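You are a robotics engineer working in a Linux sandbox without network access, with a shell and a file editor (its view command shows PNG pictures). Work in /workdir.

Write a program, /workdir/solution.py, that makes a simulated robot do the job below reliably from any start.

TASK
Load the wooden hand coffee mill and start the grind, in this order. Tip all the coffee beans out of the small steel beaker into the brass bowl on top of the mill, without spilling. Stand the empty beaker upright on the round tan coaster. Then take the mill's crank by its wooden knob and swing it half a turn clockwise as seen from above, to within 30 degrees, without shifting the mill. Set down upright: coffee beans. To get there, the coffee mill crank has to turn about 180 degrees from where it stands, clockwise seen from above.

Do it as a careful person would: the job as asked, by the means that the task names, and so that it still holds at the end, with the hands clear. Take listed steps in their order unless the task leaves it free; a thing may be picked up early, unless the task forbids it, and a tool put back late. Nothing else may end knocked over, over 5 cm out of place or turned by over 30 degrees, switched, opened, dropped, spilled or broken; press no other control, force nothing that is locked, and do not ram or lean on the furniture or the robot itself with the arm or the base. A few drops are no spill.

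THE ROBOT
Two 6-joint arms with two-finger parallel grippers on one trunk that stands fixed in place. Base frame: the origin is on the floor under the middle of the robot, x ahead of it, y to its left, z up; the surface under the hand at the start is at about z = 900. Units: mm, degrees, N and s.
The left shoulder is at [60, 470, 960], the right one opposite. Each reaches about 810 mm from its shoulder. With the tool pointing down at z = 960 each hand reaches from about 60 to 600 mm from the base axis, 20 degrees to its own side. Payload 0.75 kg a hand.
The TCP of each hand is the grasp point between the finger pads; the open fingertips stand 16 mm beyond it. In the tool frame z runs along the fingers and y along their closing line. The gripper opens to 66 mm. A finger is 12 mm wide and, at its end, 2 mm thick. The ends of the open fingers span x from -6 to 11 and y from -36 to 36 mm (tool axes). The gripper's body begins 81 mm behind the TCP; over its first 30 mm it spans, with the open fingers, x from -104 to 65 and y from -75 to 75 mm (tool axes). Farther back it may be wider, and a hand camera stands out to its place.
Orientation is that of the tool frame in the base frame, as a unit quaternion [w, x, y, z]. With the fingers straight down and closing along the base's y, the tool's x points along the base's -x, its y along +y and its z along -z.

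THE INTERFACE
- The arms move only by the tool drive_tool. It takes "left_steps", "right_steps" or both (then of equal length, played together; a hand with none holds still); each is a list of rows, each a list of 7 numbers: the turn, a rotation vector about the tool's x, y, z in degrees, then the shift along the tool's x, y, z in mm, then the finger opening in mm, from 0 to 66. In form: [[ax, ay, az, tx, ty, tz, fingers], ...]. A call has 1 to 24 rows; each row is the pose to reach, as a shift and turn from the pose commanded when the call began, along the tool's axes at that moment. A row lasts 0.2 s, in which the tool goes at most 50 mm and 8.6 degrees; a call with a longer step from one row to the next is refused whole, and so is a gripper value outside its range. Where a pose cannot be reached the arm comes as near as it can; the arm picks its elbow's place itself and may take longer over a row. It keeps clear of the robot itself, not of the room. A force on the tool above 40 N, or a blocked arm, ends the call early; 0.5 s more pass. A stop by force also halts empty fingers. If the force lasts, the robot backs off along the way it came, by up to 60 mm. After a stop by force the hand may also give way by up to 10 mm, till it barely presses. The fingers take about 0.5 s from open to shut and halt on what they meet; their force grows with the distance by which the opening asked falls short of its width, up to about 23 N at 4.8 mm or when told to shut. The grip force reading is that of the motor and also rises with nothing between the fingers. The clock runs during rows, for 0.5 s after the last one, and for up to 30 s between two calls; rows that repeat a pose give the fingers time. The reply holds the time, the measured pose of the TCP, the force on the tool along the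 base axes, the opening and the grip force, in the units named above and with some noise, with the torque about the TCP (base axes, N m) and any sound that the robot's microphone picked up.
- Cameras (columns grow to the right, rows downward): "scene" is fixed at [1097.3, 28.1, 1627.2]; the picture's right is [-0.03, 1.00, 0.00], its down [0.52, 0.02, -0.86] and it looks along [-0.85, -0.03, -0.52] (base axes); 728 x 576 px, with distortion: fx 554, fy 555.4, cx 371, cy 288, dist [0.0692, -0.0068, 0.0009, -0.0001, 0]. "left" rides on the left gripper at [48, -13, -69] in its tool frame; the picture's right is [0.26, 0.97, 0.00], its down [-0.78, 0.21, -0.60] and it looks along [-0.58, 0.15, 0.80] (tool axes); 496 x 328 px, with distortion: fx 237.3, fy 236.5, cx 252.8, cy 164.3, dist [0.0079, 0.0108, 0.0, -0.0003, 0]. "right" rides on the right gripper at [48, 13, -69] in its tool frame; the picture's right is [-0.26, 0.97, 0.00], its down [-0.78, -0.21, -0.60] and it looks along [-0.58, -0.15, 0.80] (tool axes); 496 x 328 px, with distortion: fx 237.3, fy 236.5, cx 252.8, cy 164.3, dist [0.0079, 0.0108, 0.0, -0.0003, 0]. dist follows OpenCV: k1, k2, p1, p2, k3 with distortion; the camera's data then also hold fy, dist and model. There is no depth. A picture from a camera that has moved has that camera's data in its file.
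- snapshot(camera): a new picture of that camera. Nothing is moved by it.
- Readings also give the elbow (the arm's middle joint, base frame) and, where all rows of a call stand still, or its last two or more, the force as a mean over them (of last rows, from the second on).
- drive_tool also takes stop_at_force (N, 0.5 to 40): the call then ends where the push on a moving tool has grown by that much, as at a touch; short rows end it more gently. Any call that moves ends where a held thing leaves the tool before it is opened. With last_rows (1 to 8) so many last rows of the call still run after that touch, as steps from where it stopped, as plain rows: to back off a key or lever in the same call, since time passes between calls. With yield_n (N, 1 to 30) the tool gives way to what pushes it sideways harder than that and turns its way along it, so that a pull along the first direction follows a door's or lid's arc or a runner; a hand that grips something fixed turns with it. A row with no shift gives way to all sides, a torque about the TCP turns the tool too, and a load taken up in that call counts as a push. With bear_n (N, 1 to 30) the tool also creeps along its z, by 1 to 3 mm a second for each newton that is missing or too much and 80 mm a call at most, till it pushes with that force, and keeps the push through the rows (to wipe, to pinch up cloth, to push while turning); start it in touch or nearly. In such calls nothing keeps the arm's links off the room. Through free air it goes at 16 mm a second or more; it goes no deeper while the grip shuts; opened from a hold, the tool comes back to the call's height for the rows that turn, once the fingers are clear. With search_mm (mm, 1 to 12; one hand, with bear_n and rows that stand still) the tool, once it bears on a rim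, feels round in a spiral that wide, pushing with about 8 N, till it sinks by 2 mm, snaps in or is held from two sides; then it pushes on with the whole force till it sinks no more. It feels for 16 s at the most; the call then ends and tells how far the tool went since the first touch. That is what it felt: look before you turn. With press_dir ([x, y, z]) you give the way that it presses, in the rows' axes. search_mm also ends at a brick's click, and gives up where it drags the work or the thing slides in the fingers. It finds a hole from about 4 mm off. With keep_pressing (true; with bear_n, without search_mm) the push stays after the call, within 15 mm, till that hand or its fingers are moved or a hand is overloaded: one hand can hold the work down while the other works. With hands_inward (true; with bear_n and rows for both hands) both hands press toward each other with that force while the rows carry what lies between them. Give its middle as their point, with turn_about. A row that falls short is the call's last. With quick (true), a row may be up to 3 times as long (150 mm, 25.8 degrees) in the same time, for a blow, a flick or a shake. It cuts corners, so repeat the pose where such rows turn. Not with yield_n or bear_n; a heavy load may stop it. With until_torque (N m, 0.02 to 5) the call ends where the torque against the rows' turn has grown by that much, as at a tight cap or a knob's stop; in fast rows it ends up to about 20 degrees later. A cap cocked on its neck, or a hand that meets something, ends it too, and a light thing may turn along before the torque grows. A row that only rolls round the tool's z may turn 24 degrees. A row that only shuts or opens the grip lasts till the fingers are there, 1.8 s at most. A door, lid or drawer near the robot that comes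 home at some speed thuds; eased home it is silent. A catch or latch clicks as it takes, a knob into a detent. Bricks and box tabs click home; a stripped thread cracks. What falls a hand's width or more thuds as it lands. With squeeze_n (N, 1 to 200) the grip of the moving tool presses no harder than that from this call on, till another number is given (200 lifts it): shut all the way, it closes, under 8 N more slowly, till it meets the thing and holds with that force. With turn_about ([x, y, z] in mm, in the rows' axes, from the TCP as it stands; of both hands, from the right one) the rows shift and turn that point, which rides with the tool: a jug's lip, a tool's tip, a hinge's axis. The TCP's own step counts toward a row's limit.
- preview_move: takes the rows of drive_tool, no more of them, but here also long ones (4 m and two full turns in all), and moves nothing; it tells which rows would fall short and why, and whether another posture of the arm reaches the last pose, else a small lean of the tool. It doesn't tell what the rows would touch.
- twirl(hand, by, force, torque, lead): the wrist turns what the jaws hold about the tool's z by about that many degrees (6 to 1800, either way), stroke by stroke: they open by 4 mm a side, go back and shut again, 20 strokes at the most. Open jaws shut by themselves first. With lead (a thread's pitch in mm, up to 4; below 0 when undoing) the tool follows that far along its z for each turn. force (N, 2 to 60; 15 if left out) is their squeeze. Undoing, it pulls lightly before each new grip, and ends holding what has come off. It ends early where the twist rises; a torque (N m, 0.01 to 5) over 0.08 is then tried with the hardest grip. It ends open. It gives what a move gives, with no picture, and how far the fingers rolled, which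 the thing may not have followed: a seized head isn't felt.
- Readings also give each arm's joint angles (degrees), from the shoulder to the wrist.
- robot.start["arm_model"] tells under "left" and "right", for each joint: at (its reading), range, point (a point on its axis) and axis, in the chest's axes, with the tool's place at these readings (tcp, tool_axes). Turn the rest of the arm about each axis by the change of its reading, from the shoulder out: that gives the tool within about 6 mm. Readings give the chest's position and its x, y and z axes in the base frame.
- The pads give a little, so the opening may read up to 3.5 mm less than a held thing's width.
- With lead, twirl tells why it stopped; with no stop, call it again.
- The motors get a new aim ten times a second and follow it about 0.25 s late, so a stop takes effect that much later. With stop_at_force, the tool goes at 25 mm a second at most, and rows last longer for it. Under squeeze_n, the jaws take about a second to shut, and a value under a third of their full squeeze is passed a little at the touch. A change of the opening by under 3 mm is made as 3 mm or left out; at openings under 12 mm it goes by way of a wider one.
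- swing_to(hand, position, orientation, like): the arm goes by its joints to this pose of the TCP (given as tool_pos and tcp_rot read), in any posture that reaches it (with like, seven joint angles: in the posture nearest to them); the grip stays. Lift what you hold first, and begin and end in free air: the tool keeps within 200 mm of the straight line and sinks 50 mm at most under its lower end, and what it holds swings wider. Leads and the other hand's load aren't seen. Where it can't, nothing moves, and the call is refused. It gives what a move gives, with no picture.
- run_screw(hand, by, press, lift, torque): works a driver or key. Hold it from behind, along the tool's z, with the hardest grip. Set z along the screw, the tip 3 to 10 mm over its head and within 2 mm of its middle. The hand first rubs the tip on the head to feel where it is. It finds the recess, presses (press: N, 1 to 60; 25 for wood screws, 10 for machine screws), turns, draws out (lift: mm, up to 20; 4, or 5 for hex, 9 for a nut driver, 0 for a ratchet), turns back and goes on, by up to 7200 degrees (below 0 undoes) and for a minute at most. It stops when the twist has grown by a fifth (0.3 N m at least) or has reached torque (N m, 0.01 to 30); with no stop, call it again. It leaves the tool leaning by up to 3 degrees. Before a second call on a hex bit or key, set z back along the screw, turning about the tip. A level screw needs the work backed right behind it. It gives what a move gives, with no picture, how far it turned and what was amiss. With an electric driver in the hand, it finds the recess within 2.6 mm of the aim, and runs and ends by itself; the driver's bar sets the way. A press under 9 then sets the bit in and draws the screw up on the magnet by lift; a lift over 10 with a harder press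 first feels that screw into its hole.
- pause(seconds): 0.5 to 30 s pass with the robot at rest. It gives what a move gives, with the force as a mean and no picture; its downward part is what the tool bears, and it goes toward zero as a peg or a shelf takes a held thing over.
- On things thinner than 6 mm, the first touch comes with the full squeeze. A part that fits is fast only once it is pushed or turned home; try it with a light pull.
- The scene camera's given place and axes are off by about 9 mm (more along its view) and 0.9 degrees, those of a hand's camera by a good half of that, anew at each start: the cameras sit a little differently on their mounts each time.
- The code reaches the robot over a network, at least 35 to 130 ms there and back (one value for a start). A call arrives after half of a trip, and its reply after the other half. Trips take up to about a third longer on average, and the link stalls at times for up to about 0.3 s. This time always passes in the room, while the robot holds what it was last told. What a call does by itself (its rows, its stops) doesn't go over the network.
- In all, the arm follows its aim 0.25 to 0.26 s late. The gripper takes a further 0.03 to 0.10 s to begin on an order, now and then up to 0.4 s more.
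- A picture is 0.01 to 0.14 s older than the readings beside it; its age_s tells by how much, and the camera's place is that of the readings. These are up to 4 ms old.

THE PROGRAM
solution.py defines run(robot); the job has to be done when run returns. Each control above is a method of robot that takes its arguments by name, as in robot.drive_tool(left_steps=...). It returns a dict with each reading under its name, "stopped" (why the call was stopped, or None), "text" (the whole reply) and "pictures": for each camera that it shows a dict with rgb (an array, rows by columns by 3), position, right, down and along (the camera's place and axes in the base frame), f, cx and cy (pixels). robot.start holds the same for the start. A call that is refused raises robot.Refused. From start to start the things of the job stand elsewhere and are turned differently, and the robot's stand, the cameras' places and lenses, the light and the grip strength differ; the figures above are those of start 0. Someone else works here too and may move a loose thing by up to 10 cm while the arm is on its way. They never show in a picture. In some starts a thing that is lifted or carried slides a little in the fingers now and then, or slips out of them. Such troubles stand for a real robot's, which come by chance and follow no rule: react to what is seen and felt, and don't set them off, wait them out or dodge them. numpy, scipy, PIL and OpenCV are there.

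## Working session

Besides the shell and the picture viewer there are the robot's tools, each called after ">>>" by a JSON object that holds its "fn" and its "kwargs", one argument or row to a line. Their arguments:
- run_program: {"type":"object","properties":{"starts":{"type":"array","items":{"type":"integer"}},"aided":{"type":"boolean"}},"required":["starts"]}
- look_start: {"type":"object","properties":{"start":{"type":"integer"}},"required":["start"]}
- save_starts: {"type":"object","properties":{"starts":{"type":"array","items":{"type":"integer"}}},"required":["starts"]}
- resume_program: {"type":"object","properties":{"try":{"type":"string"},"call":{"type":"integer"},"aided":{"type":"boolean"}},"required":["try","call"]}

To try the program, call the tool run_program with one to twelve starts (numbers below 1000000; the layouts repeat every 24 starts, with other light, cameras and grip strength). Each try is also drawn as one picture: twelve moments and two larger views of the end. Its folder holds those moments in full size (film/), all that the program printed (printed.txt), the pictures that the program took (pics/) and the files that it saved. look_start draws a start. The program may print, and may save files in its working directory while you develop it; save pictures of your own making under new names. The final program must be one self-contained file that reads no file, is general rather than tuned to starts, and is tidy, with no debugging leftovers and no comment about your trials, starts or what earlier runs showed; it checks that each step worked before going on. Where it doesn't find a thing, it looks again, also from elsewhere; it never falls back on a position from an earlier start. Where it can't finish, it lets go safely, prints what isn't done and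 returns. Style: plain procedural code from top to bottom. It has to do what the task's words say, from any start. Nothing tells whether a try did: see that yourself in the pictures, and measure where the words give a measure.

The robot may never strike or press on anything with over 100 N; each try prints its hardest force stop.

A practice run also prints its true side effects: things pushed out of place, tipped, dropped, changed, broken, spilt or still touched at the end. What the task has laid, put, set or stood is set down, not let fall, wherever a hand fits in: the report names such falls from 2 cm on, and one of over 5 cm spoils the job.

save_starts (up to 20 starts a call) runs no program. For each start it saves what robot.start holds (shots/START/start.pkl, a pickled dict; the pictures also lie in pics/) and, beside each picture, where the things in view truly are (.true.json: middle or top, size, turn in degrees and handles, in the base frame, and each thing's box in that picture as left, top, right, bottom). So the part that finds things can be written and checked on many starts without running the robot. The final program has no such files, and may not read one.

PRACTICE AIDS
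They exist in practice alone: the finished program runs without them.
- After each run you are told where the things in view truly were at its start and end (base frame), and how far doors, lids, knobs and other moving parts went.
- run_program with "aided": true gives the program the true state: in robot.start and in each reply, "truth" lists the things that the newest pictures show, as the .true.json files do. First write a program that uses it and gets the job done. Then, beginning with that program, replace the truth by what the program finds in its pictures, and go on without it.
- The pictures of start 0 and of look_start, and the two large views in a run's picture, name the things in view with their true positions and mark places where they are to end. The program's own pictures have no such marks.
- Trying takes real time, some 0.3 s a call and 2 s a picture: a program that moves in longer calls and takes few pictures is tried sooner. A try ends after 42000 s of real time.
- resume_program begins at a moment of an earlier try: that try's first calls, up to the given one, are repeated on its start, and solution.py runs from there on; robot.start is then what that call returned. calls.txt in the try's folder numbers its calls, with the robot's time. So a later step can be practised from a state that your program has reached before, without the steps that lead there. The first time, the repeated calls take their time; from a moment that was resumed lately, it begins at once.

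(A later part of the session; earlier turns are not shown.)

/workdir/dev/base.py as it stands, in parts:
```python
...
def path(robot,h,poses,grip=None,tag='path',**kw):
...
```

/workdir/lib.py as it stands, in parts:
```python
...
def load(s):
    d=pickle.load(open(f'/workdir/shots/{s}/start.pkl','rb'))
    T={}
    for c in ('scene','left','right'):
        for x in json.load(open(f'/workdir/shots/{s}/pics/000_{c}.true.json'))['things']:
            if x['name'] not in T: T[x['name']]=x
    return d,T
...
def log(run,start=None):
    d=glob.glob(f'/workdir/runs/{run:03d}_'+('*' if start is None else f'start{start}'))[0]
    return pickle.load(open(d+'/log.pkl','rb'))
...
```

```bash
cd /workdir && cat dev/z_log.py dev/off.py dev/show.py dev/kinsim.py dev/t14.py; ls runs; nproc; free -g
```

```text
# ================= development logging =================
import pickle, time, traceback, sys
np.set_printoptions(precision=1, suppress=True, linewidth=200)
_LOG=[]; _TXT=open('log.txt','w'); _TRUTH={}; _N=[0]; _W=[None]
def note(*a):
    print(*a, file=_TXT, flush=True)
class _Robot:
    def __init__(s, r): s.r=r; s.start=r.start; s.Refused=r.Refused; s.n=0; s.take(r.start)
    def take(s, r):
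        for t in r.get('truth') or []: _TRUTH[t['name']]=t
    def __getattr__(s, name):
        def call(**kw):
            s.n+=1
            try: r=getattr(s.r,name)(**kw)
            except s.Refused as e:
                note(s.n,name,'REFUSED',e); raise
            s.take(r)
            if name not in ('snapshot','pause'):
                h=kw.get('hand') or ('left' if 'left_steps' in kw else 'right')
                w=_W[0]; arm=w.arms[h]; p,R=read_pose(r,h); a,A,_,_=forward(h,arm.aim)
                stack=[f.name for f in traceback.extract_stack()[:-1] if f.name not in ('_run_module_as_main','_run_code','<module>','run','_run','call','drive','follow','wrapped')][-3:]
                extra=[f'{k}={str(v)[:90]}' for k,v in r.items() if k not in ('text','pictures','truth','time_s') and not k.startswith(('left','right','chest')) and v]
                note(f"{s.n} t{r['time_s']:.1f} {'/'.join(stack)} {h[0]} n{len(kw.get(h+'_steps',[]))} pos{p} miss{p-a} rot{turn_vector(R@A.T)} q{read_joints(r,h).round(0).astype(int)} F{np.array(r[h+'_ft_force'])} w{r[h+'_width']} g{r[h+'_finger_force']}",*extra)
            _LOG.append((name,{k:v for k,v in kw.items()},{k:v for k,v in r.items() if k!='pictures'}))
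            return r
        return call
_begin,_snapshot,_fit,_adopt,_run=begin,snapshot,fit,adopt,run
_LAST=[None]; _VIEWS=[]
def begin(robot):
    w=_W[0]=_begin(robot); note('mounts',{h:round(m.quality,2) for h,m in w.mounts.items()}); return w
def _state(w):
    return pickle.loads(pickle.dumps(SimpleNamespace(**{k:v for k,v in vars(w).items() if k not in('robot','reply')},reply={k:v for k,v in w.reply.items() if k!='pictures'})))
def snapshot(w,camera):
    v=_snapshot(w,camera); v.n=len(_VIEWS); v.drawn=[]; _LAST[0]=v
    stack=[f.name for f in traceback.extract_stack()[:-1] if f.name not in ('_run_module_as_main','_run_code','<module>','run','_run')][-3:]
    v.tag='/'.join(stack); v.state=_state(w); v.truth=dict(_TRUTH); _VIEWS.append(v); note(f'   picture {v.n} {camera} {v.tag}')
    return v
def fit(w,view,name,x,cov,guess=None):
    r=_fit(w,view,name,x,cov,guess)
    if x is w.x and (r.quality<GOOD_FIT[name] or r.surprise>25): note(f'      poor {name} q{r.quality:.2f} share{r.share:.2f} surprise{r.surprise:.0f}')
    return r
def adopt(w,name,result):
    before=thing_pose(w,name)[0]; ok=_adopt(w,name,result); v=_LAST[0]
    foot,rot=thing_pose(w,name); t=_TRUTH.get({'mill':'coffee mill','cup':'coffee bean cup','coaster':'coaster','crank':'coffee mill crank'}[name])
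    err=''
    if t:
        if name=='crank': err=f"err {wrap(w.x[AT['crank']][0]-azimuth(np.array(t['handles'][0])-t['pivot'])):.1f}"
        else:
            e=foot+rot[:,2]*{'mill':92,'cup':42.5,'coaster':3.5}[name]-t['centre']; err=f'err {e}'
            if name=='cup': err+=f" tilt {np.degrees(np.arccos(rot[2,2].clip(-1,1))):.0f}/{t.get('tilt')}"
    note(f"      {'adopt' if ok else 'FAIL'} {name} q{result.quality:.2f} share{result.share:.2f} surprise{result.surprise:.0f} at {foot} moved {foot-before} {err}", w.x[AT['grasp']] if name=='cup' and w.holder else w.x[AT[name]][-1].round(1) if name in('mill','crank') else '')
    if ok:
        v.eye,v.rot=camera_pose(w,v); v.drawn.append(project(v,foot+seen_outline(w,v,name,foot,rot)[0]))
    return ok
def run(robot):
    t0=time.process_time()
    try: _run(_Robot(robot))
    except Exception: note(traceback.format_exc()); print(traceback.format_exc()[-400:])
    finally:
        for v in _VIEWS: v.image=np.clip(v.image*140+.5,0,255).astype(np.uint8); v.fingers=v.fingers.astype(np.uint8)
        pickle.dump((_LOG,_VIEWS),open('log.pkl','wb'))
        w=_W[0]; note('joints',w.x[AT['left joints']],w.x[AT['right joints']],'cpu',round(time.process_time()-t0))
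import sys; sys.path[:0]=['/workdir']
from lib import *
import glob,time
for f in sorted(glob.glob('/workdir/src/*.py')): exec(compile(open(f).read(),f,'exec'))
np.set_printoptions(precision=1,suppress=True,linewidth=170)
class Fake:
    def __init__(s,d): s.d=d;s.start=d
    def snapshot(s,camera): return s.d
def blank(d):
    w=SimpleNamespace(robot=Fake(d),reply=d,x=np.zeros(ENDS[-1]),cov=np.diag(np.concatenate(list(PRIOR.values()))**2),known=set(),holder=None,grasp=None,pictured={h:read_joints(d,h) for h in HANDS})
    return w
def draw(w,view,names,x=None,size=None,r=None):
    x=w.x if x is None else x
    view.eye,view.rot=camera_pose(w,view,x);U=[]
    for n in names:
        foot,rot=thing_pose(w,n,x);U.append(project(view,foot+seen_outline(w,view,n,foot,rot)[0]))
    U=np.vstack(U);rgb=np.clip(view.image*140,0,255).astype(np.uint8)
    if size is None or not len(U):
        im=rgb.copy();V=U
    else:
        c=(U.max(0)+U.min(0))/2;r=r or (U.max(0)-U.min(0)).max()/2+10;k=size/2/r;im=crop(rgb,c[0],c[1],r,k);V=(U-c+r)*k
    for u in V: cv2.circle(im,(int(round(u[0])),int(round(u[1]))),1,(0,255,0),-1)
    return im
import pickle
def replay(run,start,n):
    """the world and view as they were when picture n was taken"""
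    d=glob.glob(f'/workdir/runs/{int(run):03d}_start{start}')[0]
    V=pickle.load(open(d+'/log.pkl','rb'))[1];v=V[n];v.image=v.image.astype(np.float32)/140;v.fingers=v.fingers.astype(np.float32)
    return v.state,v
import os;os.system('rm -f /tmp/a.png')
import sys,glob,pickle,numpy as np,cv2
sys.path[:0]=['/workdir']
from lib import sheet,label
def views(run,start):
    d=glob.glob(f'/workdir/runs/{int(run):03d}_start{start}')[0]
    return pickle.load(open(d+'/log.pkl','rb'))[1]
def image(v,k=1.0,dots=True):
    im=cv2.resize(v.image,None,fx=k,fy=k,interpolation=cv2.INTER_CUBIC) if v.camera!='scene' else cv2.resize(v.image,None,fx=k*.57,fy=k*.57,interpolation=cv2.INTER_AREA)
    kk=im.shape[0]/v.image.shape[0]
    for U in v.drawn if dots else []:
        for u in (U+.5)*kk-.5:
            x,y=int(round(u[0])),int(round(u[1]))
            if 0<=y<im.shape[0] and 0<=x<im.shape[1]: im[y,x]=(0,255,0)
    return label(im,f'{v.n} {v.camera} {v.tag[-40:]}')
if __name__=='__main__':
    V=views(sys.argv[1],sys.argv[2]);ids=[int(a) for a in sys.argv[3:] if int(a)<len(V)] or range(len(V))
    k=1 if len(ids)>4 else 1.6
    sheet([image(V[i],k) for i in ids],3 if len(ids)>4 else 2,'/tmp/a.png')
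"""Runs the job with perfect arms and stubbed vision, to test the planning."""
exec(open('/workdir/dev/off.py').read())
import traceback
LINE=[];S=SimpleNamespace()
class Kin:
    class Refused(Exception): pass
    def __init__(s,d): s.start=d;s.r={k:v for k,v in d.items() if k!='pictures'};s.n=0
    def sync(s,h):
        w=S.w;a=w.arms[h];q=a.aim;p,R,_,_=forward(h,q)
        if w.holder==h:
            f,l=cup_in_tool(w);ground=907 if np.linalg.norm((p+R@f)[:2]-S.T['coaster'])<40 else 900
            p=p+Z*max(0,ground-(p+R@f)[2])
        s.r=dict(s.r);s.r[h+'_joint angles']=np.insert(q*JOINT_SIGN[h],2,0).tolist();s.r[h+'_tool_pos']=p.tolist();s.r[h+'_tcp_rot']=np.roll(Rotation.from_matrix(R).as_quat(),1).tolist()
        s.r[h+'_width']=66. if a.opening>60 else 55. if p[2]<1060 or w.holder==h else 22.;s.r['stopped']=None;s.n+=1;return s.r
    def swing_to(s,hand,**k):
        w=S.w;q0=read_joints(s.r,hand);g=clearance(w,hand,np.linspace(q0,w.arms[hand].aim,40));S.gap=min(S.gap,g[3:-3].min()-min(0,min(g[0],g[-1])-20)*0)
        if g.min()<10: LINE.append(f'[swing {hand[0]} gap {g.min():.0f} ends {g[0]:.0f} {g[-1]:.0f}]')
        return s.sync(hand)
    def drive_tool(s,**k): return s.sync('left' if 'left_steps' in k else 'right')
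    def pause(s,**k): return s.r
def snapshot(w,camera): return SimpleNamespace(camera=camera)
def put(w,name):
    if name=='cup' and name in w.known: return True
    w.x[AT[name]]=S.T[name];w.known.add(name);return True
def find(w,name): put(w,name)
def observe(w,view,name): return put(w,name)
def observe_held(w,view): return True
def find_crank(w,view):
    if 'crank' not in w.known: put(w,'crank')
    return True
def find_bridge(w,view): w.x[AT['bridge']]=180
def check_arrival(w,hand): pass
def settle(w,hand,tolerance=0): pass
_begin=begin
def begin(r): S.w=_begin(r);return S.w
def spy(name,fmt):
    f=globals()[name]
    def g(*a,**k):
        r=f(*a,**k)
        if sys._getframe(1).f_code.co_name!='<lambda>': LINE.append(fmt(a,r))
        return r
    globals()[name]=g
hd=lambda a,r:f'{wrap(azimuth(r.rot[:,2])-azimuth(a[2]-SHOULDER[a[1]])):.0f}/{-np.degrees(np.arcsin(r.rot[2,2])):.0f}'
spy('plan_grip',lambda a,r:f'grip{a[1][0].upper()} {r.merit:.0f} {hd(a,r)}')
spy('plan_set_down',lambda a,r:f'set{a[1][0].upper()} {r.merit:.0f} {hd(a,r)}@{a[2][0]:.0f},{a[2][1]:.0f}')
spy('plan_pour',lambda a,r:f'pour {wrap(r[0][0]-a[0].x[AT["mill"]][2]):.0f}/{r[0][1]:.0f}/{r[0][2]:.0f} g{clearance(a[0],a[1],r[1],width=55).min():.0f} q5 {np.abs(r[1][:,4]).min():.0f}')
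spy('plan_stroke',lambda a,r:f'crank{a[1][0].upper()} {r.merit:.0f} {r.way[0]:.0f}/{r.way[1]:.0f}')
def simulate(s,shake=0,seed=0):
    d,T=load(s);m=T['coffee mill'];rng=np.random.default_rng(seed*100+s)
    S.T={'mill':np.r_[m['centre'][:2],m['yaw']-90],'crank':m['yaw']-40,'cup':np.r_[T['coffee bean cup']['centre'][:2],0],'coaster':np.array(T['coaster']['centre'][:2])}
    while shake:
        n=rng.choice(['mill','cup','coaster']);new=dict(S.T);new[n]=new[n].copy();new[n][:2]+=toward(rng.uniform(0,360))[:2]*rng.uniform(.5,1)*shake
        D=lambda a,b:np.linalg.norm(new[a][:2]-new[b][:2])
        if D('mill','cup')>125 and D('mill','coaster')>135 and D('cup','coaster')>90 and 280<new[n][0]<570: S.T=new;LINE.append(f'{n}{new[n][:2].astype(int)}');break
    S.gap=999;r=Kin(d)
    try: run(r)
    except Stuck as e: LINE.append(f'STUCK {e} in '+'/'.join(f.name for f in traceback.extract_tb(e.__traceback__)[2:]))
    print(s,' | '.join(LINE),f'| gap {S.gap:.0f} n {r.n}',flush=True);LINE.clear()
if __name__=='__main__':
    for s in range(int(sys.argv[1]),int(sys.argv[2])): simulate(s,float(sys.argv[3]) if len(sys.argv)>3 else 0,int(sys.argv[4]) if len(sys.argv)>4 else 0)
exec(open('/workdir/dev/off.py').read())
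run,s=int(sys.argv[1]),int(sys.argv[2])
V=pickle.load(open(glob.glob(f'/workdir/runs/{run:03d}_start{s}')[0]+'/log.pkl','rb'))[1]
_,T=load(s%24 if s>=80 else s)
for n,v in enumerate(V):
    if v.camera=='scene': continue
    w,v=replay(run,s,n);h=v.camera;T=v.truth
    m=T['coffee mill'];x,cov=reset(w.x,w.cov,'mill',[*m['centre'][:2],m['yaw']-90],[.3,.3,.3]);x,cov=reset(x,cov,'cup',[*T['coffee bean cup']['centre'][:2],0],[.3,.3,.3])
    x,cov=reset(x,cov,f'{h} lens',0,[.05]*3);w.known={'mill','cup'}
    best=None
    for d1 in (-3,-2,-1,0,1,2,3):
        j=w.x[AT[f'{h} joints']]+[d1,0,0,0,0,0]
        a,c=reset(x,cov,f'{h} joints',j,[1,1,1,3,2,4]);Q=[]
        for name in ('mill','cup','mill','cup'):
            r=fit(w,v,name,a,c);Q.append(r.quality)
            if r.quality>.3:a,c=r.x,r.cov
        if best is None or sum(Q[2:])>best[0]:best=(sum(Q[2:]),a,c,Q)
    _,a,c,Q=best;p,R=tool_pose(w,h,a);p0,R0=read_pose(w.reply,h)
    print(n,h[0],'q',read_joints(w.reply,h),'Q',np.round(Q[2:],2).tolist(),'off',a[AT[f'{h} joints']],'sd',np.sqrt(np.diag(c))[AT[f'{h} joints']],'tool err',(p-p0)@R0,turn_vector(R0.T@R),'given',R0.T@(v.given.eye-p0))
003_start0
004_start1
004_start2
004_start4
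004_start5
005_start9
008_start0
009_start0
009_start4
010_start0
011_start0
012_start0
013_start0
2
               total        used        free      shared  buff/cache   available
Mem:               3           0           3           0           0           3
Swap:              0           0           0
```

```bash
cd /workdir && ls runs/013*/ runs/013*/film; cat runs/013*/log.txt | cut -c1-220 | sed -n 1,400p | tail -130
```

```text
runs/013_start0/:
calls.txt
film
film.png
log.pkl
log.txt
pics
printed.txt
solution.py

runs/013_start0/film:
00_0s.png
01_5s.png
02_21s.png
03_33s.png
04_50s.png
05_61s.png
06_86s.png
07_101s.png
08_123s.png
09_138s.png
10_162s.png
11_177s.png
26 t32.7 pick_cup/glide r n6 pos[ 345.  -175.3  944.4] miss[2.1 0.3 2.9] rot[ 0.4 -0.6 -0.1] q[ 47  -3 145   6 -28  -2] F[-6.4 -9.7  3.4] w65.9 g0.0
27 t33.5 pick_cup/settle r n1 pos[ 341.2 -174.6  940.4] miss[-1.7  1.  -1.1] rot[-0.   0.1  0.1] q[ 48  -3 146   6 -28  -2] F[3.1 0.9 4.7] w65.9 g0.0
28 t34.2 pick_cup/settle r n1 pos[ 342.8 -176.   940.1] miss[-0.1 -0.4 -1.4] rot[-0.2  0.4 -0.2] q[ 48  -3 145   6 -28  -2] F[ -2.8  -0.9 -12.2] w65.9 g0.2
29 t35.0 pick_cup/settle r n1 pos[ 344.4 -175.3  943.4] miss[1.5 0.3 1.9] rot[ 0.5 -0.2 -0. ] q[ 47  -3 145   6 -28  -1] F[-2.8 -0.8 -8.2] w65.9 g0.0
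30 t35.7 pick_cup/settle r n1 pos[ 342.3 -176.   941.6] miss[-0.6 -0.4  0.1] rot[ 0.2 -0.   0.3] q[ 47  -3 146   5 -28  -1] F[ 8.2  8.9 -7.1] w65.9 g0.1
31 t37.3 pick_cup/set_fingers r n4 pos[ 341.3 -176.5  941.3] miss[-1.6 -0.9 -0.2] rot[-0.1  0.1 -0.1] q[ 48  -3 146   7 -28  -2] F[ 8.   6.  -1.4] w54.7 g22.7
32 t38.6 pick_cup/shift/glide r n4 pos[ 341.4 -175.   959.1] miss[-0.8 -0.1 -2.4] rot[-0.6  0.3  0.3] q[ 48  -7 144   6 -22  -2] F[ -1.5  -1.5 -13. ] w54.7 g23.2
33 t40.5 pick_cup/shift/glide r n6 pos[ 338.6 -173.1  993.9] miss[-2.3  0.4 -2.7] rot[-0.6  0.5  0.4] q[ 48 -13 141   8 -13  -4] F[ -0.9   2.  -10.1] w54.7 g22.8
34 t43.1 pour/travel/swing r n0 pos[ 394.2 -284.  1064.9] miss[-1.   1.2 -2.6] rot[0.  0.5 0.2] q[ 29 -26 137   6   4  -2] F[  0.6   0.5 -12.6] w54.7 g23.2
35 swing_to REFUSED it found no way there; nothing moved
36 t45.0 travel/swing/swing r n0 pos[ 463.7 -249.6 1040.6] miss[-1.2  0.7 -1.5] rot[-0.1  0.2  0.1] q[ 20  -5 113  39  32 -47] F[-13.8  -3.1  -5.6] w54.7 g22.7
37 t46.6 travel/swing/swing r n0 pos[ 534.1 -203.1 1079.1] miss[-0.9  0.3 -2.4] rot[-0.5  0.   0.2] q[ 12  17  89  75  60 -94] F[-16.5  -2.1  -4.2] w52.8 g19.7
38 t49.0 look/travel/swing l n0 pos[ 447.3   -3.8 1181.9] miss[0.9 0.6 0.6] rot[-0.1 -0.2  0.3] q[ -43   20   60  -34   48 -112] F[-15.2  14.8  -9. ] w65.9 g0.1
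   picture 7 left pour/look
      adopt mill q0.65 share0.91 surprise0 at [471.8 -64.8 900. ] moved [-0.   0.2  0. ] err [ 1.8 -1.8  0. ] 0.5
      adopt cup q0.89 share0.57 surprise11 at [ 534.5 -202.  1028.7] moved [ 3.7 -8.3  3.7] err [ 5.5  0.7 -0.8] tilt 1/1 [-0.1  0.7  0.4 -1.  -1.5 -4.3]
41 t55.2 pour/glide r n18 pos[ 517.1 -170.1 1083. ] miss[-0.2 -1.  -2.4] rot[ 0.   0.1 -0. ] q[ 28  14  76  16  54 -66] F[-14.3  -8.9  -8.1] w52.8 g18.8
42 t56.0 pour/settle r n1 pos[ 517.7 -169.4 1085.2] miss[ 0.4 -0.3 -0.2] rot[-0.2  0.1 -0.2] q[ 29  14  76  16  55 -66] F[-16.1  -9.3 -10. ] w52.8 g19.1
   picture 8 left pour
      adopt mill q0.66 share0.91 surprise2 at [473.7 -64.7 900. ] moved [-0.1 -0.   0. ] err [ 3.7 -1.7  0. ] 0.8
      adopt cup q0.76 share0.88 surprise4 at [ 533.9 -196.4 1057.3] moved [-0.4 -0.2 -2.1] err [ 6.5 -0.9 -0.8] tilt 45/45 [-0.   0.8  0.2 -1.  -1.2 -4.3]
45 t60.7 pour/glide r n10 pos[ 506.  -144.8 1090.1] miss[-0.9  0.8  0.6] rot[ 0.2  0.2 -0.3] q[ 41  18  67 -16  64 -53] F[-15.8 -15.4 -10.7] w52.8 g18.6
46 t61.4 pour/settle r n1 pos[ 508.2 -144.6 1090.5] miss[1.3 1.  1. ] rot[-0.1 -0.5  0.2] q[ 41  18  67 -16  64 -54] F[2.8 3.5 8.5] w52.8 g18.9
47 t62.2 pour/settle r n1 pos[ 506.  -146.8 1088.6] miss[-0.9 -1.2 -0.9] rot[-0.7 -0.1  0.3] q[ 41  18  67 -16  64 -54] F[15.4 13.7  4.4] w52.8 g18.5
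48 t62.9 pour/settle r n1 pos[ 505.4 -145.3 1088.9] miss[-1.5  0.3 -0.6] rot[0.2 0.6 0.3] q[ 41  18  67 -15  64 -54] F[-16.4 -12.9 -10.8] w52.8 g19.3
49 t63.7 pour/settle r n1 pos[ 509.3 -145.5 1090.9] miss[2.4 0.1 1.4] rot[ 0.3 -0.5 -0. ] q[ 41  18  67 -16  64 -54] F[-8.5 -7.  -4.1] w52.8 g18.8
50 t64.4 pour/settle r n1 pos[ 506.6 -147.5 1088.3] miss[-0.3 -1.9 -1.2] rot[-0.1  0.2 -0.5] q[ 41  18  67 -16  64 -53] F[17.8 14.1  5.1] w52.8 g18.5
   picture 9 left pour
      adopt mill q0.65 share0.90 surprise1 at [474.4 -64.1 900. ] moved [-0.1  0.1  0. ] err [ 4.4 -1.1  0. ] 0.9
      adopt cup q0.77 share0.88 surprise1 at [ 525.6 -180.7 1081.3] moved [-0.3  1.1 -0.6] err [ 6.2 -0.3 -1.1] tilt 70/70 [ 0.   0.7  0.1 -0.9 -0.9 -4.7]
53 t71.2 pour/glide r n20 pos[ 509.7 -150.  1103.9] miss[  5.9 -12.5  10.6] rot[ 1.4 -0.9 -2.4] q[ 47  22  60 -36  74 -51] F[-10.2 -21.3  -3.6] w52.8 g19.2
54 t71.9 pour/settle r n1 pos[ 511.3 -147.2 1099.9] miss[ 7.5 -9.7  6.6] rot[ 0.9 -1.1 -1.9] q[ 47  23  60 -36  74 -51] F[ 6.5 -5.9 13.5] w52.8 g19.2
55 t72.7 pour/settle r n1 pos[ 493.7 -121.4 1078.1] miss[-10.1  16.1 -15.2] rot[-1.9  1.5  3.6] q[ 50  24  62 -35  73 -54] F[3.9 3.9 9.8] w52.8 g19.2
56 t73.4 pour/settle r n1 pos[ 498.6 -131.3 1089.7] miss[-5.2  6.2 -3.6] rot[-1.   0.9  1.4] q[ 49  24  60 -36  75 -54] F[ -2.   -2.8 -11. ] w52.8 g18.6
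57 t74.2 pour/settle r n1 pos[ 501.3 -131.2 1092.7] miss[-2.5  6.3 -0.6] rot[-0.9  0.3  1.8] q[ 49  24  60 -36  74 -54] F[ 8.2 14.1 -1.7] w52.8 g19.5
58 t74.9 pour/settle r n1 pos[ 502.9 -135.8 1091.9] miss[-0.9  1.7 -1.4] rot[0.  0.  0.7] q[ 49  23  61 -36  74 -52] F[13.6 21.4  4.9] w52.8 g18.8
   picture 10 left pour
      adopt mill q0.68 share0.75 surprise0 at [474.6 -63.5 900. ] moved [-0. -0.  0.] err [ 4.6 -0.5  0. ] 0.8
      adopt cup q0.72 share0.83 surprise1 at [ 522.8 -169.3 1103. ] moved [-0.4  1.   0.4] err [ 5.8  0.2 -0. ] tilt 90/90 [ 0.   0.7  0.  -0.9 -1.2 -5.3]
61 t80.5 pour/glide r n15 pos[ 503.6 -135.9 1102.6] miss[ 1.5 -3.8  3.3] rot[ 1.  -0.3 -1.2] q[ 52  28  57 -49  81 -54] F[ -8.9 -13.9  -6.9] w52.8 g19.2
62 t81.2 pour/settle r n1 pos[ 502.4 -130.7 1098.1] miss[ 0.3  1.4 -1.2] rot[ 0.3 -0.   0. ] q[ 53  28  57 -49  80 -54] F[1.9 2.9 5.6] w52.8 g19.1
63 t82.0 pour/settle r n1 pos[ 501.1 -133.1 1097.7] miss[-1.  -1.  -1.6] rot[-0.2  0.4 -0.5] q[ 53  28  57 -49  81 -54] F[11.7 14.9  1.8] w52.8 g18.8
64 t82.8 pour/settle r n1 pos[ 501.9 -130.4 1099.6] miss[-0.2  1.7  0.3] rot[ 0.4 -0.3  0.3] q[ 53  28  57 -49  80 -54] F[15.5 21.   4.7] w52.8 g18.6
65 t83.6 pour/settle r n1 pos[ 501.4 -133.5 1104.3] miss[-0.7 -1.4  5. ] rot[ 0.3 -0.2 -0.3] q[ 53  28  56 -49  81 -55] F[ -4.2  -4.5 -10.3] w52.8 g19.6
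66 t84.5 pour/settle r n1 pos[ 504.  -129.5 1094.8] miss[ 1.9  2.6 -4.5] rot[-0.1 -0.   0.1] q[ 53  28  57 -49  80 -54] F[2.5 4.9 7.5] w52.8 g18.9
   picture 11 left pour
      adopt mill q0.66 share0.69 surprise0 at [474.5 -63.3 900. ] moved [-0.  0.  0.] err [ 4.5 -0.3  0. ] 0.8
      poor cup q0.58 share0.78 surprise0
      adopt cup q0.59 share0.77 surprise2 at [ 521.6 -156.6 1116.5] moved [0.4 0.8 0.8] err [5.2 1.5 1. ] tilt 106/105 [ 0.2  0.9 -0.3 -0.6 -2.  -5.6]
69 t92.3 pour/glide r n24 pos[ 498.9 -120.1 1103.5] miss[ 1.5 -0.  -3.8] rot[ 0.1  0.4 -0.1] q[ 58  35  54 -69  88 -60] F[-11.6 -23.3  -7.7] w52.8 g19.2
70 t93.1 pour/settle r n1 pos[ 498.1 -120.  1108. ] miss[0.7 0.1 0.7] rot[ 0.1 -0.1 -0.1] q[ 58  35  54 -70  88 -60] F[ 1.1  0.  -6.9] w52.8 g18.9
   picture 12 left pour
      adopt mill q0.72 share0.67 surprise1 at [474.4 -63.2 900. ] moved [-0.1  0.1  0. ] err [ 4.4 -0.2  0. ] 0.8
      poor cup q0.00 share0.00 surprise0
      FAIL cup q0.53 share0.38 surprise0 at [ 507.9 -136.3 1150.2] moved [0. 0. 0.] err [4.4 1.4 1.9] tilt 130/130 [ 0.2  0.9 -0.3 -0.7 -2.  -5.6]
73 t100.8 pour/glide r n24 pos[ 508.1 -145.8 1087.1] miss[-10.6  23.    1.3] rot[-23.4  -9.9   0.7] q[ 41  18  68 -16  63 -53] F[18.  16.   7.8] w52.5 g22.8
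74 t103.4 pour/glide r n10 pos[ 519.7 -168.4 1083.5] miss[ 1.   0.4 -2.3] rot[-0.6 -0.3  0.1] q[ 29  14  76  15  54 -65] F[18.7 11.2  7.3] w52.5 g22.2
   picture 13 left pour
      adopt mill q0.65 share0.90 surprise1 at [474.4 -63.2 900. ] moved [-0.  0.  0.] err [ 4.4 -0.2  0. ] 0.8
      adopt cup q0.76 share0.90 surprise0 at [ 535.9 -194.4 1057. ] moved [ 0.6 -0.   0.2] err [ 7.3  0.2 -1.2] tilt 45/46 [ 0.2  0.9 -0.3 -0.5 -2.2 -5.7]
77 t109.6 pour/glide r n18 pos[ 533.6 -193.2 1074.7] miss[ 0.4  0.6 -3.5] rot[-0.9  0.  -0.3] q[ 13  17  89  75  58 -94] F[3.4 2.6 5.5] w52.5 g22.9
78 t111.8 rest/travel/swing l n0 pos[ 299.3  471.9 1159.4] miss[0.5 0.3 0.8] rot[ 0.1 -0.3 -0.1] q[ -1 -20  91   2 109   2] F[11.4 -1.2 10.1] w65.9 g0.0
79 t113.5 stand_on_coaster/travel/swing r n0 pos[ 529.8 -194.1 1195.2] miss[-0.1 -0.7 -1.3] rot[-0.5 -0.   0. ] q[ 13  15  69  64  67 -71] F[ -2.    0.  -10.3] w52.5 g23.0
80 t115.6 stand_on_coaster/travel/swing r n0 pos[ 325.7    9.7 1297. ] miss[-3.1 -7.7 16.1] rot[ 1.8 -1.   0.1] q[60  5 62  3 45  0] F[ -7.  -14.6 -17.3] w52.5 g22.7
81 t117.6 stand_on_coaster/travel/swing r n0 pos[413.8 152.6 997.7] miss[-0.7  1.6 -1.7] rot[0.3 0.2 0.6] q[ 68  47  51 -58  36  71] F[ -8.4 -25.8  -0.8] w51.5 g20.3
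82 t119.5 look/travel/swing l n0 pos[ 405.5  289.7 1025. ] miss[ 1.1  1.  -0.1] rot[ 0.5 -0.6 -0. ] q[ -5  15  92 -48  96  10] F[1.  0.9 5.3] w65.9 g0.0
   picture 14 left stand_on_coaster/inspect/look
      adopt coaster q0.61 share0.96 surprise0 at [400.8 159.7 900. ] moved [0.  0.1 0. ] err [2.8 1.7 0.5] 
      poor cup q0.51 share0.66 surprise19
      FAIL cup q0.58 share0.66 surprise4 at [399.9 162.2 961.2] moved [0. 0. 0.] err [ 5.9  0.9 -7.3] tilt 0/5 [ 0.2  0.9 -0.3 -0.6 -2.2 -5.7]
85 t123.0 rest/travel/swing l n0 pos[ 299.4  472.  1159.7] miss[0.2 0.1 1.1] rot[ 0.2 -0.1  0. ] q[ -1 -20  91   2 109   1] F[ 1.4 -1.4 -8. ] w65.9 g0.1
86 t125.2 stand_on_coaster/set_down/glide r n8 pos[414.9 150.7 950.6] miss[-0.9  0.7 -1.8] rot[0.3 0.4 0.3] q[ 68  50  55 -68  33  82] F[2.3 6.  4.5] w51.5 g19.9
87 t126.0 stand_on_coaster/set_down/settle r n1 pos[416.  148.9 950.7] miss[ 0.2 -1.1 -1.7] rot[ 0.   0.2 -0.3] q[ 68  50  55 -68  34  83] F[ -5.4 -19.5   1.2] w51.5 g20.5
88 t126.7 stand_on_coaster/set_down/settle r n1 pos[416.1 150.7 953.8] miss[0.3 0.7 1.4] rot[ 0.1 -0.  -0. ] q[ 68  50  55 -68  34  82] F[ -9.2 -24.5   2.5] w51.5 g20.4
89 t127.5 stand_on_coaster/set_down/settle r n1 pos[414.6 150.8 949.6] miss[-1.2  0.8 -2.8] rot[0.  0.3 0.2] q[ 68  50  55 -68  34  82] F[0.4 1.6 2.7] w51.5 g20.1
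90 t128.2 stand_on_coaster/set_down/settle r n1 pos[416.5 147.1 951.4] miss[ 0.7 -2.9 -1. ] rot[ 0.1  0.1 -0.7] q[ 68  49  56 -68  34  83] F[10.8 26.8 -6. ] w51.5 g20.3
91 t129.1 stand_on_coaster/set_down/settle r n1 pos[415.5 150.9 954.3] miss[-0.3  0.9  1.9] rot[ 0.1 -0.7  0.7] q[ 68  49  56 -69  33  83] F[ -8.6 -22.4   1.1] w51.5 g20.7
92 t130.1 set_down/shift/glide r n2 pos[416.3 151.4 952.2] miss[0.4 1.4 2.7] rot[ 0.6 -0.1  0.6] q[ 68  50  55 -69  33  83] F[1.3 3.6 3.5] w51.5 g20.4
93 t131.1 set_down/shift/glide r n2 pos[416.3 150.5 948.5] miss[0.3 0.6 1.9] rot[ 0.5 -0.3  0.4] q[ 68  50  56 -70  33  85] F[1.4 5.5 5.6] w51.5 g20.4
94 t132.0 set_down/shift/glide r n2 pos[416.5 150.6 943.5] miss[ 0.5  0.7 -0.1] rot[ 0.3 -0.1  0.4] q[ 68  50  56 -70  33  85] F[-2.3 -4.5  2.9] w51.5 g19.8
95 t133.0 set_down/shift/glide r n2 pos[416.8 150.7 941. ] miss[0.7 0.9 0.3] rot[ 0.2 -0.1  0.4] q[ 68  50  56 -71  33  85] F[-1.8 -2.7  3.9] w51.5 g19.6
96 t133.9 set_down/shift/glide r n2 pos[417.2 150.8 941. ] miss[1.  1.  3.2] rot[ 0.4 -0.3  0.5] q[ 68  50  56 -71  33  86] F[-1.9 -4.1  5.3] w51.5 g20.6
97 t134.9 set_down/shift/glide r n2 pos[417.7 151.1 941. ] miss[1.5 1.4 6.2] rot[ 0.5 -0.4  0.5] q[ 68  50  56 -72  33  86] F[-0.1 -0.2  5.8] w51.5 g19.9
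98 t136.1 set_down/shift/glide r n3 pos[417.2 149.9 941.1] miss[1.1 0.1 1.7] rot[ 0.1 -0.3  0.2] q[ 68  50  56 -71  33  85] F[-0.9 -4.5 -7.8] w51.5 g20.6
99 t137.7 stand_on_coaster/set_down/set_fingers r n4 pos[416.7 150.5 943.1] miss[0.6 0.7 3.7] rot[ 0.3 -0.   0.1] q[ 68  50  56 -70  33  85] F[-0.3  0.5 -6.3] w65.9 g0.1
100 t140.6 set_down/shift/glide r n12 pos[365.9 112.  970.7] miss[1.6 0.9 4.2] rot[ 0.5 -0.5  0.2] q[ 72  37  76 -81  35  99] F[ 8.2 17.9 -5.4] w65.9 g0.0
101 t142.1 look/travel/swing r n0 pos[ 332.8   49.2 1016.7] miss[0.5 0.8 0.4] rot[ 0.4  0.1 -0.2] q[ 74  21  94 -82  37 102] F[ 7.  16.7 -1.7] w65.9 g0.1
102 t144.5 look/travel/swing r n0 pos[ 361.3   68.7 1090.3] miss[-0.6  0.6  1.2] rot[ 0.3  0.2 -0.1] q[ 60  20  72   3  36 156] F[-1.7 -0.7 -8.7] w65.9 g0.0
103 t145.5 look/travel/swing r n0 pos[ 360.5   69.1 1089.9] miss[-0.5  0.2 -0.9] rot[-0.3  0.1  0.1] q[ 58  21  71  17  38 139] F[-12.4 -17.2  -8.7] w65.9 g0.0
   picture 15 right stand_on_coaster/inspect/look
      adopt cup q0.81 share1.00 surprise2 at [399.3 159.3 907. ] moved [-2.7 -0.6 -0. ] err [ 5.3  1.3 -0.5] tilt 0/0 
      adopt coaster q0.74 share0.71 surprise1 at [402.4 159.4 900. ] moved [0.8 0.  0. ] err [ 4.4  1.4 -0.5] 
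106 t148.3 rest/travel/swing r n0 pos[ 326.4    7.9 1141.3] miss[ 0.7 -0.4  0.8] rot[-0.1 -0.2 -0.2] q[ 57   6  82  16  41 140] F[ 9.5 14.7  6.3] w65.9 g0.1
107 t150.8 rest/travel/swing r n0 pos[ 292.2 -465.1 1158.1] miss[-0.7 -0.2  1.2] rot[-0.4 -0.4  0. ] q[ -1 -20  91   3 110   0] F[11.4  1.1  9.4] w65.9 g0.1
108 t153.2 look/travel/swing r n0 pos[ 428.6 -122.3 1198.6] miss[1.3 0.1 0.5] rot[ 0.3 -0.1 -0.4] q[ 34  13  54  26  82 110] F[-14.8  -9.6 -13.5] w65.9 g0.0
   picture 16 right inspect_mill/inspect/look
      adopt mill q0.56 share1.00 surprise2 at [475.5 -63.1 900. ] moved [0.1 0.2 0. ] err [ 5.5 -0.1  0. ] 0.6
      adopt crank q0.99 share0.78 surprise0 at [475.5 -63.1 900. ] moved [-0. -0.  0.] err 2.1 52.3
111 t157.6 turn_crank/travel/swing r n0 pos[ 469.3  -64.6 1224.8] miss[ 0.8 -0.4  1. ] rot[ 0.1 -0.1  0.2] q[47 12 61 -8 50 12] F[16.5 16.5 13.7] w65.9 g0.1
112 t158.7 turn_crank/travel/swing r n0 pos[ 518.4  -15.2 1173.7] miss[-0.6  0.3 -0.6] rot[-0.1 -0.4  0.3] q[47 26 49 -8 47 12] F[-17.5 -17.4 -11.9] w65.9 g0.0
   picture 17 right turn_crank
115 t162.3 turn_crank/glide r n9 pos[ 521.9  -17.  1125.4] miss[2.  0.1 1.3] rot[-0.  -0.3 -0.2] q[ 47  25  61 -11  37  17] F[18.9 19.4  8.2] w65.9 g0.1
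116 t163.0 turn_crank/settle r n1 pos[ 519.5  -17.3 1124. ] miss[-0.4 -0.2 -0.1] rot[-0.  -0.1 -0. ] q[ 47  24  62 -11  37  16] F[18.6 19.4  6.2] w65.9 g0.1
117 t167.4 turn_crank/set_fingers r n4 pos[ 518.5  -17.3 1124.6] miss[-1.4 -0.2  0.5] rot[ 0.  -0.1  0.1] q[ 47  24  62 -11  37  17] F[16.5 15.7  5.8] w23.4 g7.3
118 t172.7 turn_crank/glide r n24 pos[ 536.7  -90.1 1125.7] miss[103.8  37.6   2.1] rot[0.6 0.1 1.1] q[38 16 74  2 31  1] F[18.  17.2  7.4] w23.7 g6.8
119 t176.9 turn_crank/glide r n24 pos[ 502.3 -134.7 1125.6] miss[69.4 -7.   2. ] rot[ 0.7 -0.3  0.5] q[36  5 90  5 27 -2] F[-3.  -1.4 -2.5] w0.0 g5.3 stopped=stopped in row 16 (right hand): the held thing left the tool; 
Traceback (most recent call last):
  File "solution.py", line 1288, in run
    try: _run(_Robot(robot))
         ~~~~^^^^^^^^^^^^^^^
  File "solution.py", line 1230, in run
    turn_crank(w)
    ~~~~~~~~~~^^^
  File "solution.py", line 1200, in turn_crank
    glide(w, hand, pos[3:-2], rot[3:-2], mm=4)
    ~~~~~^^^^^^^^^^^^^^^^^^^^^^^^^^^^^^^^^^^^^
  File "solution.py", line 390, in glide
    follow(w, hand, path, **speed)
    ~~~~~~^^^^^^^^^^^^^^^^^^^^^^^^
  File "solution.py", line 361, in follow
    drive(w, hand, poses)
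    ~~~~~^^^^^^^^^^^^^^^^
  File "solution.py", line 349, in drive
    check_arrival(w, hand)
    ~~~~~~~~~~~~~^^^^^^^^^
  File "solution.py", line 318, in check_arrival
    raise Stuck(f"the {hand} arm was stopped ({w.reply['stopped'] or 'it fell short'})")
<run_path>.Stuck: the right arm was stopped (stopped in row 16 (right hand): the held thing left the tool; the commanded pose is now the measured one)

joints [ 1.   0.4 -0.3 -1.8 -0.  -1.2] [ 1.1  0.3 -0.6 -2.9 -1.4 -0.3] cpu 19
```

```bash
cd /workdir && python - <<'E'
import pickle
L,V=pickle.load(open('runs/013_start0/log.pkl','rb'))
for i,(n,k,r) in enumerate(L):
    if r.get('time_s') and (71<r['time_s']<73 or 115<r['time_s']<116): print(i,n,r['text'][:900],'\n')
E
cat runs/013_start0/printed.txt | tail -20; python - <<'E'
import sys; sys.path[:0]=['/workdir']
from lib import *
for s in range(24):
    d,T=load(s); m=T['coffee mill']
    print(s,[round(v) for v in m['centre'][:2]],round(m['yaw']-90),[round(v) for v in T['coffee bean cup']['centre'][:2]],[round(v) for v in T['coaster']['centre'][:2]])
print(T['coffee mill crank']); print(T['coffee bean cup']); print(list(T))
E
```

```text
51 drive_tool time_s: 71.2
left_tool_pos: [451.3, -2.9, 1179.1]
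left_tcp_rot: [-0.178, -0.549, 0.664, -0.475]
left_ft_force: [-2.6, 6.1, -2.4]
left_ft_torque: [-0.13, -0.23, -0.03]
left_width: 65.9
left_finger_force: 0.2
left_joint angles: [42.6, 20.3, 0.0, 59.0, 33.8, 48.2, 111.4]
left_elbow: [178.0, 362.2, 1220.9]
right_tool_pos: [509.7, -150.0, 1103.9]
right_tcp_rot: [-0.178, 0.72, -0.592, 0.315]
right_ft_force: [-10.2, -21.3, -3.6]
right_ft_torque: [1.39, 0.45, 0.58]
right_width: 52.8
right_finger_force: 19.2
right_joint angles: [47.3, 22.5, 0.0, 60.4, -36.1, 74.3, -51.1]
right_elbow: [175.1, -345.1, 1214.1]
right joints allow a turn about the tool's z of: [220.0, -120.0]
chest position: [-0.1, 0.0, 959.8]
chest axes: [[1.0, 0.0, 0.0], [0.0, 1.0, 0.0], [0.0, 0.0, 1.0]] 

52 drive_tool time_s: 71.9
left_tool_pos: [454.4, -0.4, 1175.8]
left_tcp_rot: [-0.172, -0.549, 0.668, -0.472]
left_ft_force: [-1.2, 7.8, -1.3]
left_ft_torque: [-0.06, -0.29, -0.18]
left_width: 65.9
left_finger_force: 0.0
left_joint angles: [42.3, 20.5, 0.0, 59.1, 33.4, 48.5, 110.8]
left_elbow: [178.9, 362.0, 1219.9]
right_tool_pos: [511.3, -147.2, 1099.9]
right_tcp_rot: [-0.177, 0.723, -0.588, 0.318]
right_ft_force: [6.5, -5.9, 13.5]
right_ft_torque: [1.53, 1.16, 0.31]
right_width: 52.8
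right_finger_force: 19.2
right_joint angles: [47.4, 23.0, 0.0, 60.5, -36.4, 73.8, -51.2]
right_elbow: [176.1, -343.0, 1213.0]
right joints allow a turn about the tool's z of: [220.0, -120.0]
chest position: [-0.1, 0.0, 959.8]
chest axes: [[1.0, 0.0, 0.0], [0.0, 1.0, 0.0], [0.0, 0.0, 1.0]] 

53 drive_tool time_s: 72.7
left_tool_pos: [450.0, -5.4, 1177.2]
left_tcp_rot: [-0.185, -0.553, 0.661, -0.472]
left_ft_force: [-2.9, 3.2, -2.7]
left_ft_torque: [0.33, 0.03, -0.16]
left_width: 65.9
left_finger_force: 0.0
left_joint angles: [42.8, 20.5, 0.0, 59.1, 34.3, 48.2, 112.0]
left_elbow: [178.1, 361.0, 1219.8]
right_tool_pos: [493.7, -121.4, 1078.1]
right_tcp_rot: [-0.161, 0.762, -0.548, 0.307]
right_ft_force: [3.9, 3.9, 9.8]
right_ft_torque: [-0.32, 0.08, -0.23]
right_width: 52.8
right_finger_force: 19.2
right_joint angles: [50.2, 24.4, 0.0, 61.5, -35.2, 73.4, -54.3]
right_elbow: [174.0, -333.1, 1209.1]
right joints allow a turn about the tool's z of: [230.0, -120.0]
chest position: [-0.2, 0.0, 959.8]
chest axes: [[1.0, 0.0, 0.0001], [0.0, 1.0, 0.0], [-0.0001, 0.0, 1.0]] 

78 swing_to time_s: 115.6
left_tool_pos: [297.8, 472.2, 1159.4]
left_tcp_rot: [-0.004, 0.018, 1.0, 0.013]
left_ft_force: [9.6, -0.8, 7.3]
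left_ft_torque: [-0.12, -0.26, -0.05]
left_width: 65.9
left_finger_force: 0.1
left_joint angles: [0.7, -19.6, 0.0, 90.9, -1.6, 109.2, -1.9]
left_elbow: [15.1, 470.8, 1262.9]
right_tool_pos: [325.7, 9.7, 1297.0]
right_tcp_rot: [0.47, -0.408, 0.72, 0.307]
right_ft_force: [-7.0, -14.6, -17.3]
right_ft_torque: [0.32, -0.15, 0.05]
right_width: 52.5
right_finger_force: 22.7
right_joint angles: [60.2, 5.3, 0.0, 61.6, 3.3, 44.9, 0.3]
right_elbow: [102.9, -394.9, 1252.9]
chest position: [-0.1, 0.0, 959.8]
chest axes: [[1.0, 0.0, 0.0], [0.0, 1.0, 0.0], [0.0, 0.0, 1.0]] 

^^^^^^^^^^^^^^^
  File "solution.py", line 349, in drive
    check_arrival(w, hand)
    ~~~~~~~~~~~~~^^^^^^^^^
  File "solution.py", line 318, in check_arrival
    raise Stuck(f"the {hand} arm was stopped ({w.reply['stopped'] or 'it fell short'})")
<run_path>.Stuck: the right arm was stopped (stopped in row 16 (right hand): the held thing left the tool; the commanded pose is now the measured one)

0 [470, -63] 0 [333, -164] [398, 158]
1 [480, -33] 29 [522, -192] [332, 288]
2 [466, -110] -27 [400, -291] [418, 123]
3 [495, -28] -19 [375, -201] [306, 115]
4 [411, -54] -22 [327, -223] [374, 183]
5 [413, -29] -26 [479, -284] [358, 194]
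6 [450, -64] -6 [306, -332] [292, 65]
7 [480, -87] 17 [534, -281] [377, 112]
8 [476, -131] 12 [393, -405] [410, 50]
9 [503, 7] -19 [492, -229] [500, 177]
10 [544, -64] -10 [454, -337] [478, 123]
11 [469, -15] -11 [462, -416] [291, 13]
12 [410, -45] 9 [278, -285] [312, 261]
13 [510, -64] -20 [509, -310] [445, 233]
14 [409, -53] -5 [330, -320] [374, 132]
15 [501, -37] -18 [355, -347] [392, 166]
16 [482, -18] -2 [341, -185] [321, 89]
17 [458, -82] -24 [317, -283] [498, 102]
18 [498, 33] -3 [317, -223] [416, 217]
19 [498, 112] -9 [369, -223] [331, 205]
20 [555, -50] 0 [490, -185] [420, 74]
21 [469, -118] 15 [423, -270] [507, 72]
22 [458, -71] 29 [284, -250] [321, 108]
23 [476, -47] -18 [312, -156] [425, 206]
{'name': 'coffee mill crank', 'centre': [522.0, -18.0, 1113.0], 'handles': [[536.0, -10.0, 1124.0]], 'moves': 'turns', 'axis': [0.0, 0.0, -1.0], 'pivot': [476.0, -47.0, 1084.0], 'now': 40.0, 'shut_open': [0.0, 360.0], 'box': [392, 376, 449, 412]}
{'name': 'coffee bean cup', 'centre': [312.0, -156.0, 943.0], 'size': [62.0, 62.0, 85.0], 'yaw': 86.0, 'tilt': 0, 'foot_top_z': [900.0, 985.0], 'box': [291, 361, 327, 420]}
['coffee bean cup', 'coffee mill', 'coaster', 'coffee mill crank', 'egg cup', 'water jug', 'kitchen scale tare button', 'wooden spoon', 'kitchen scale']
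```

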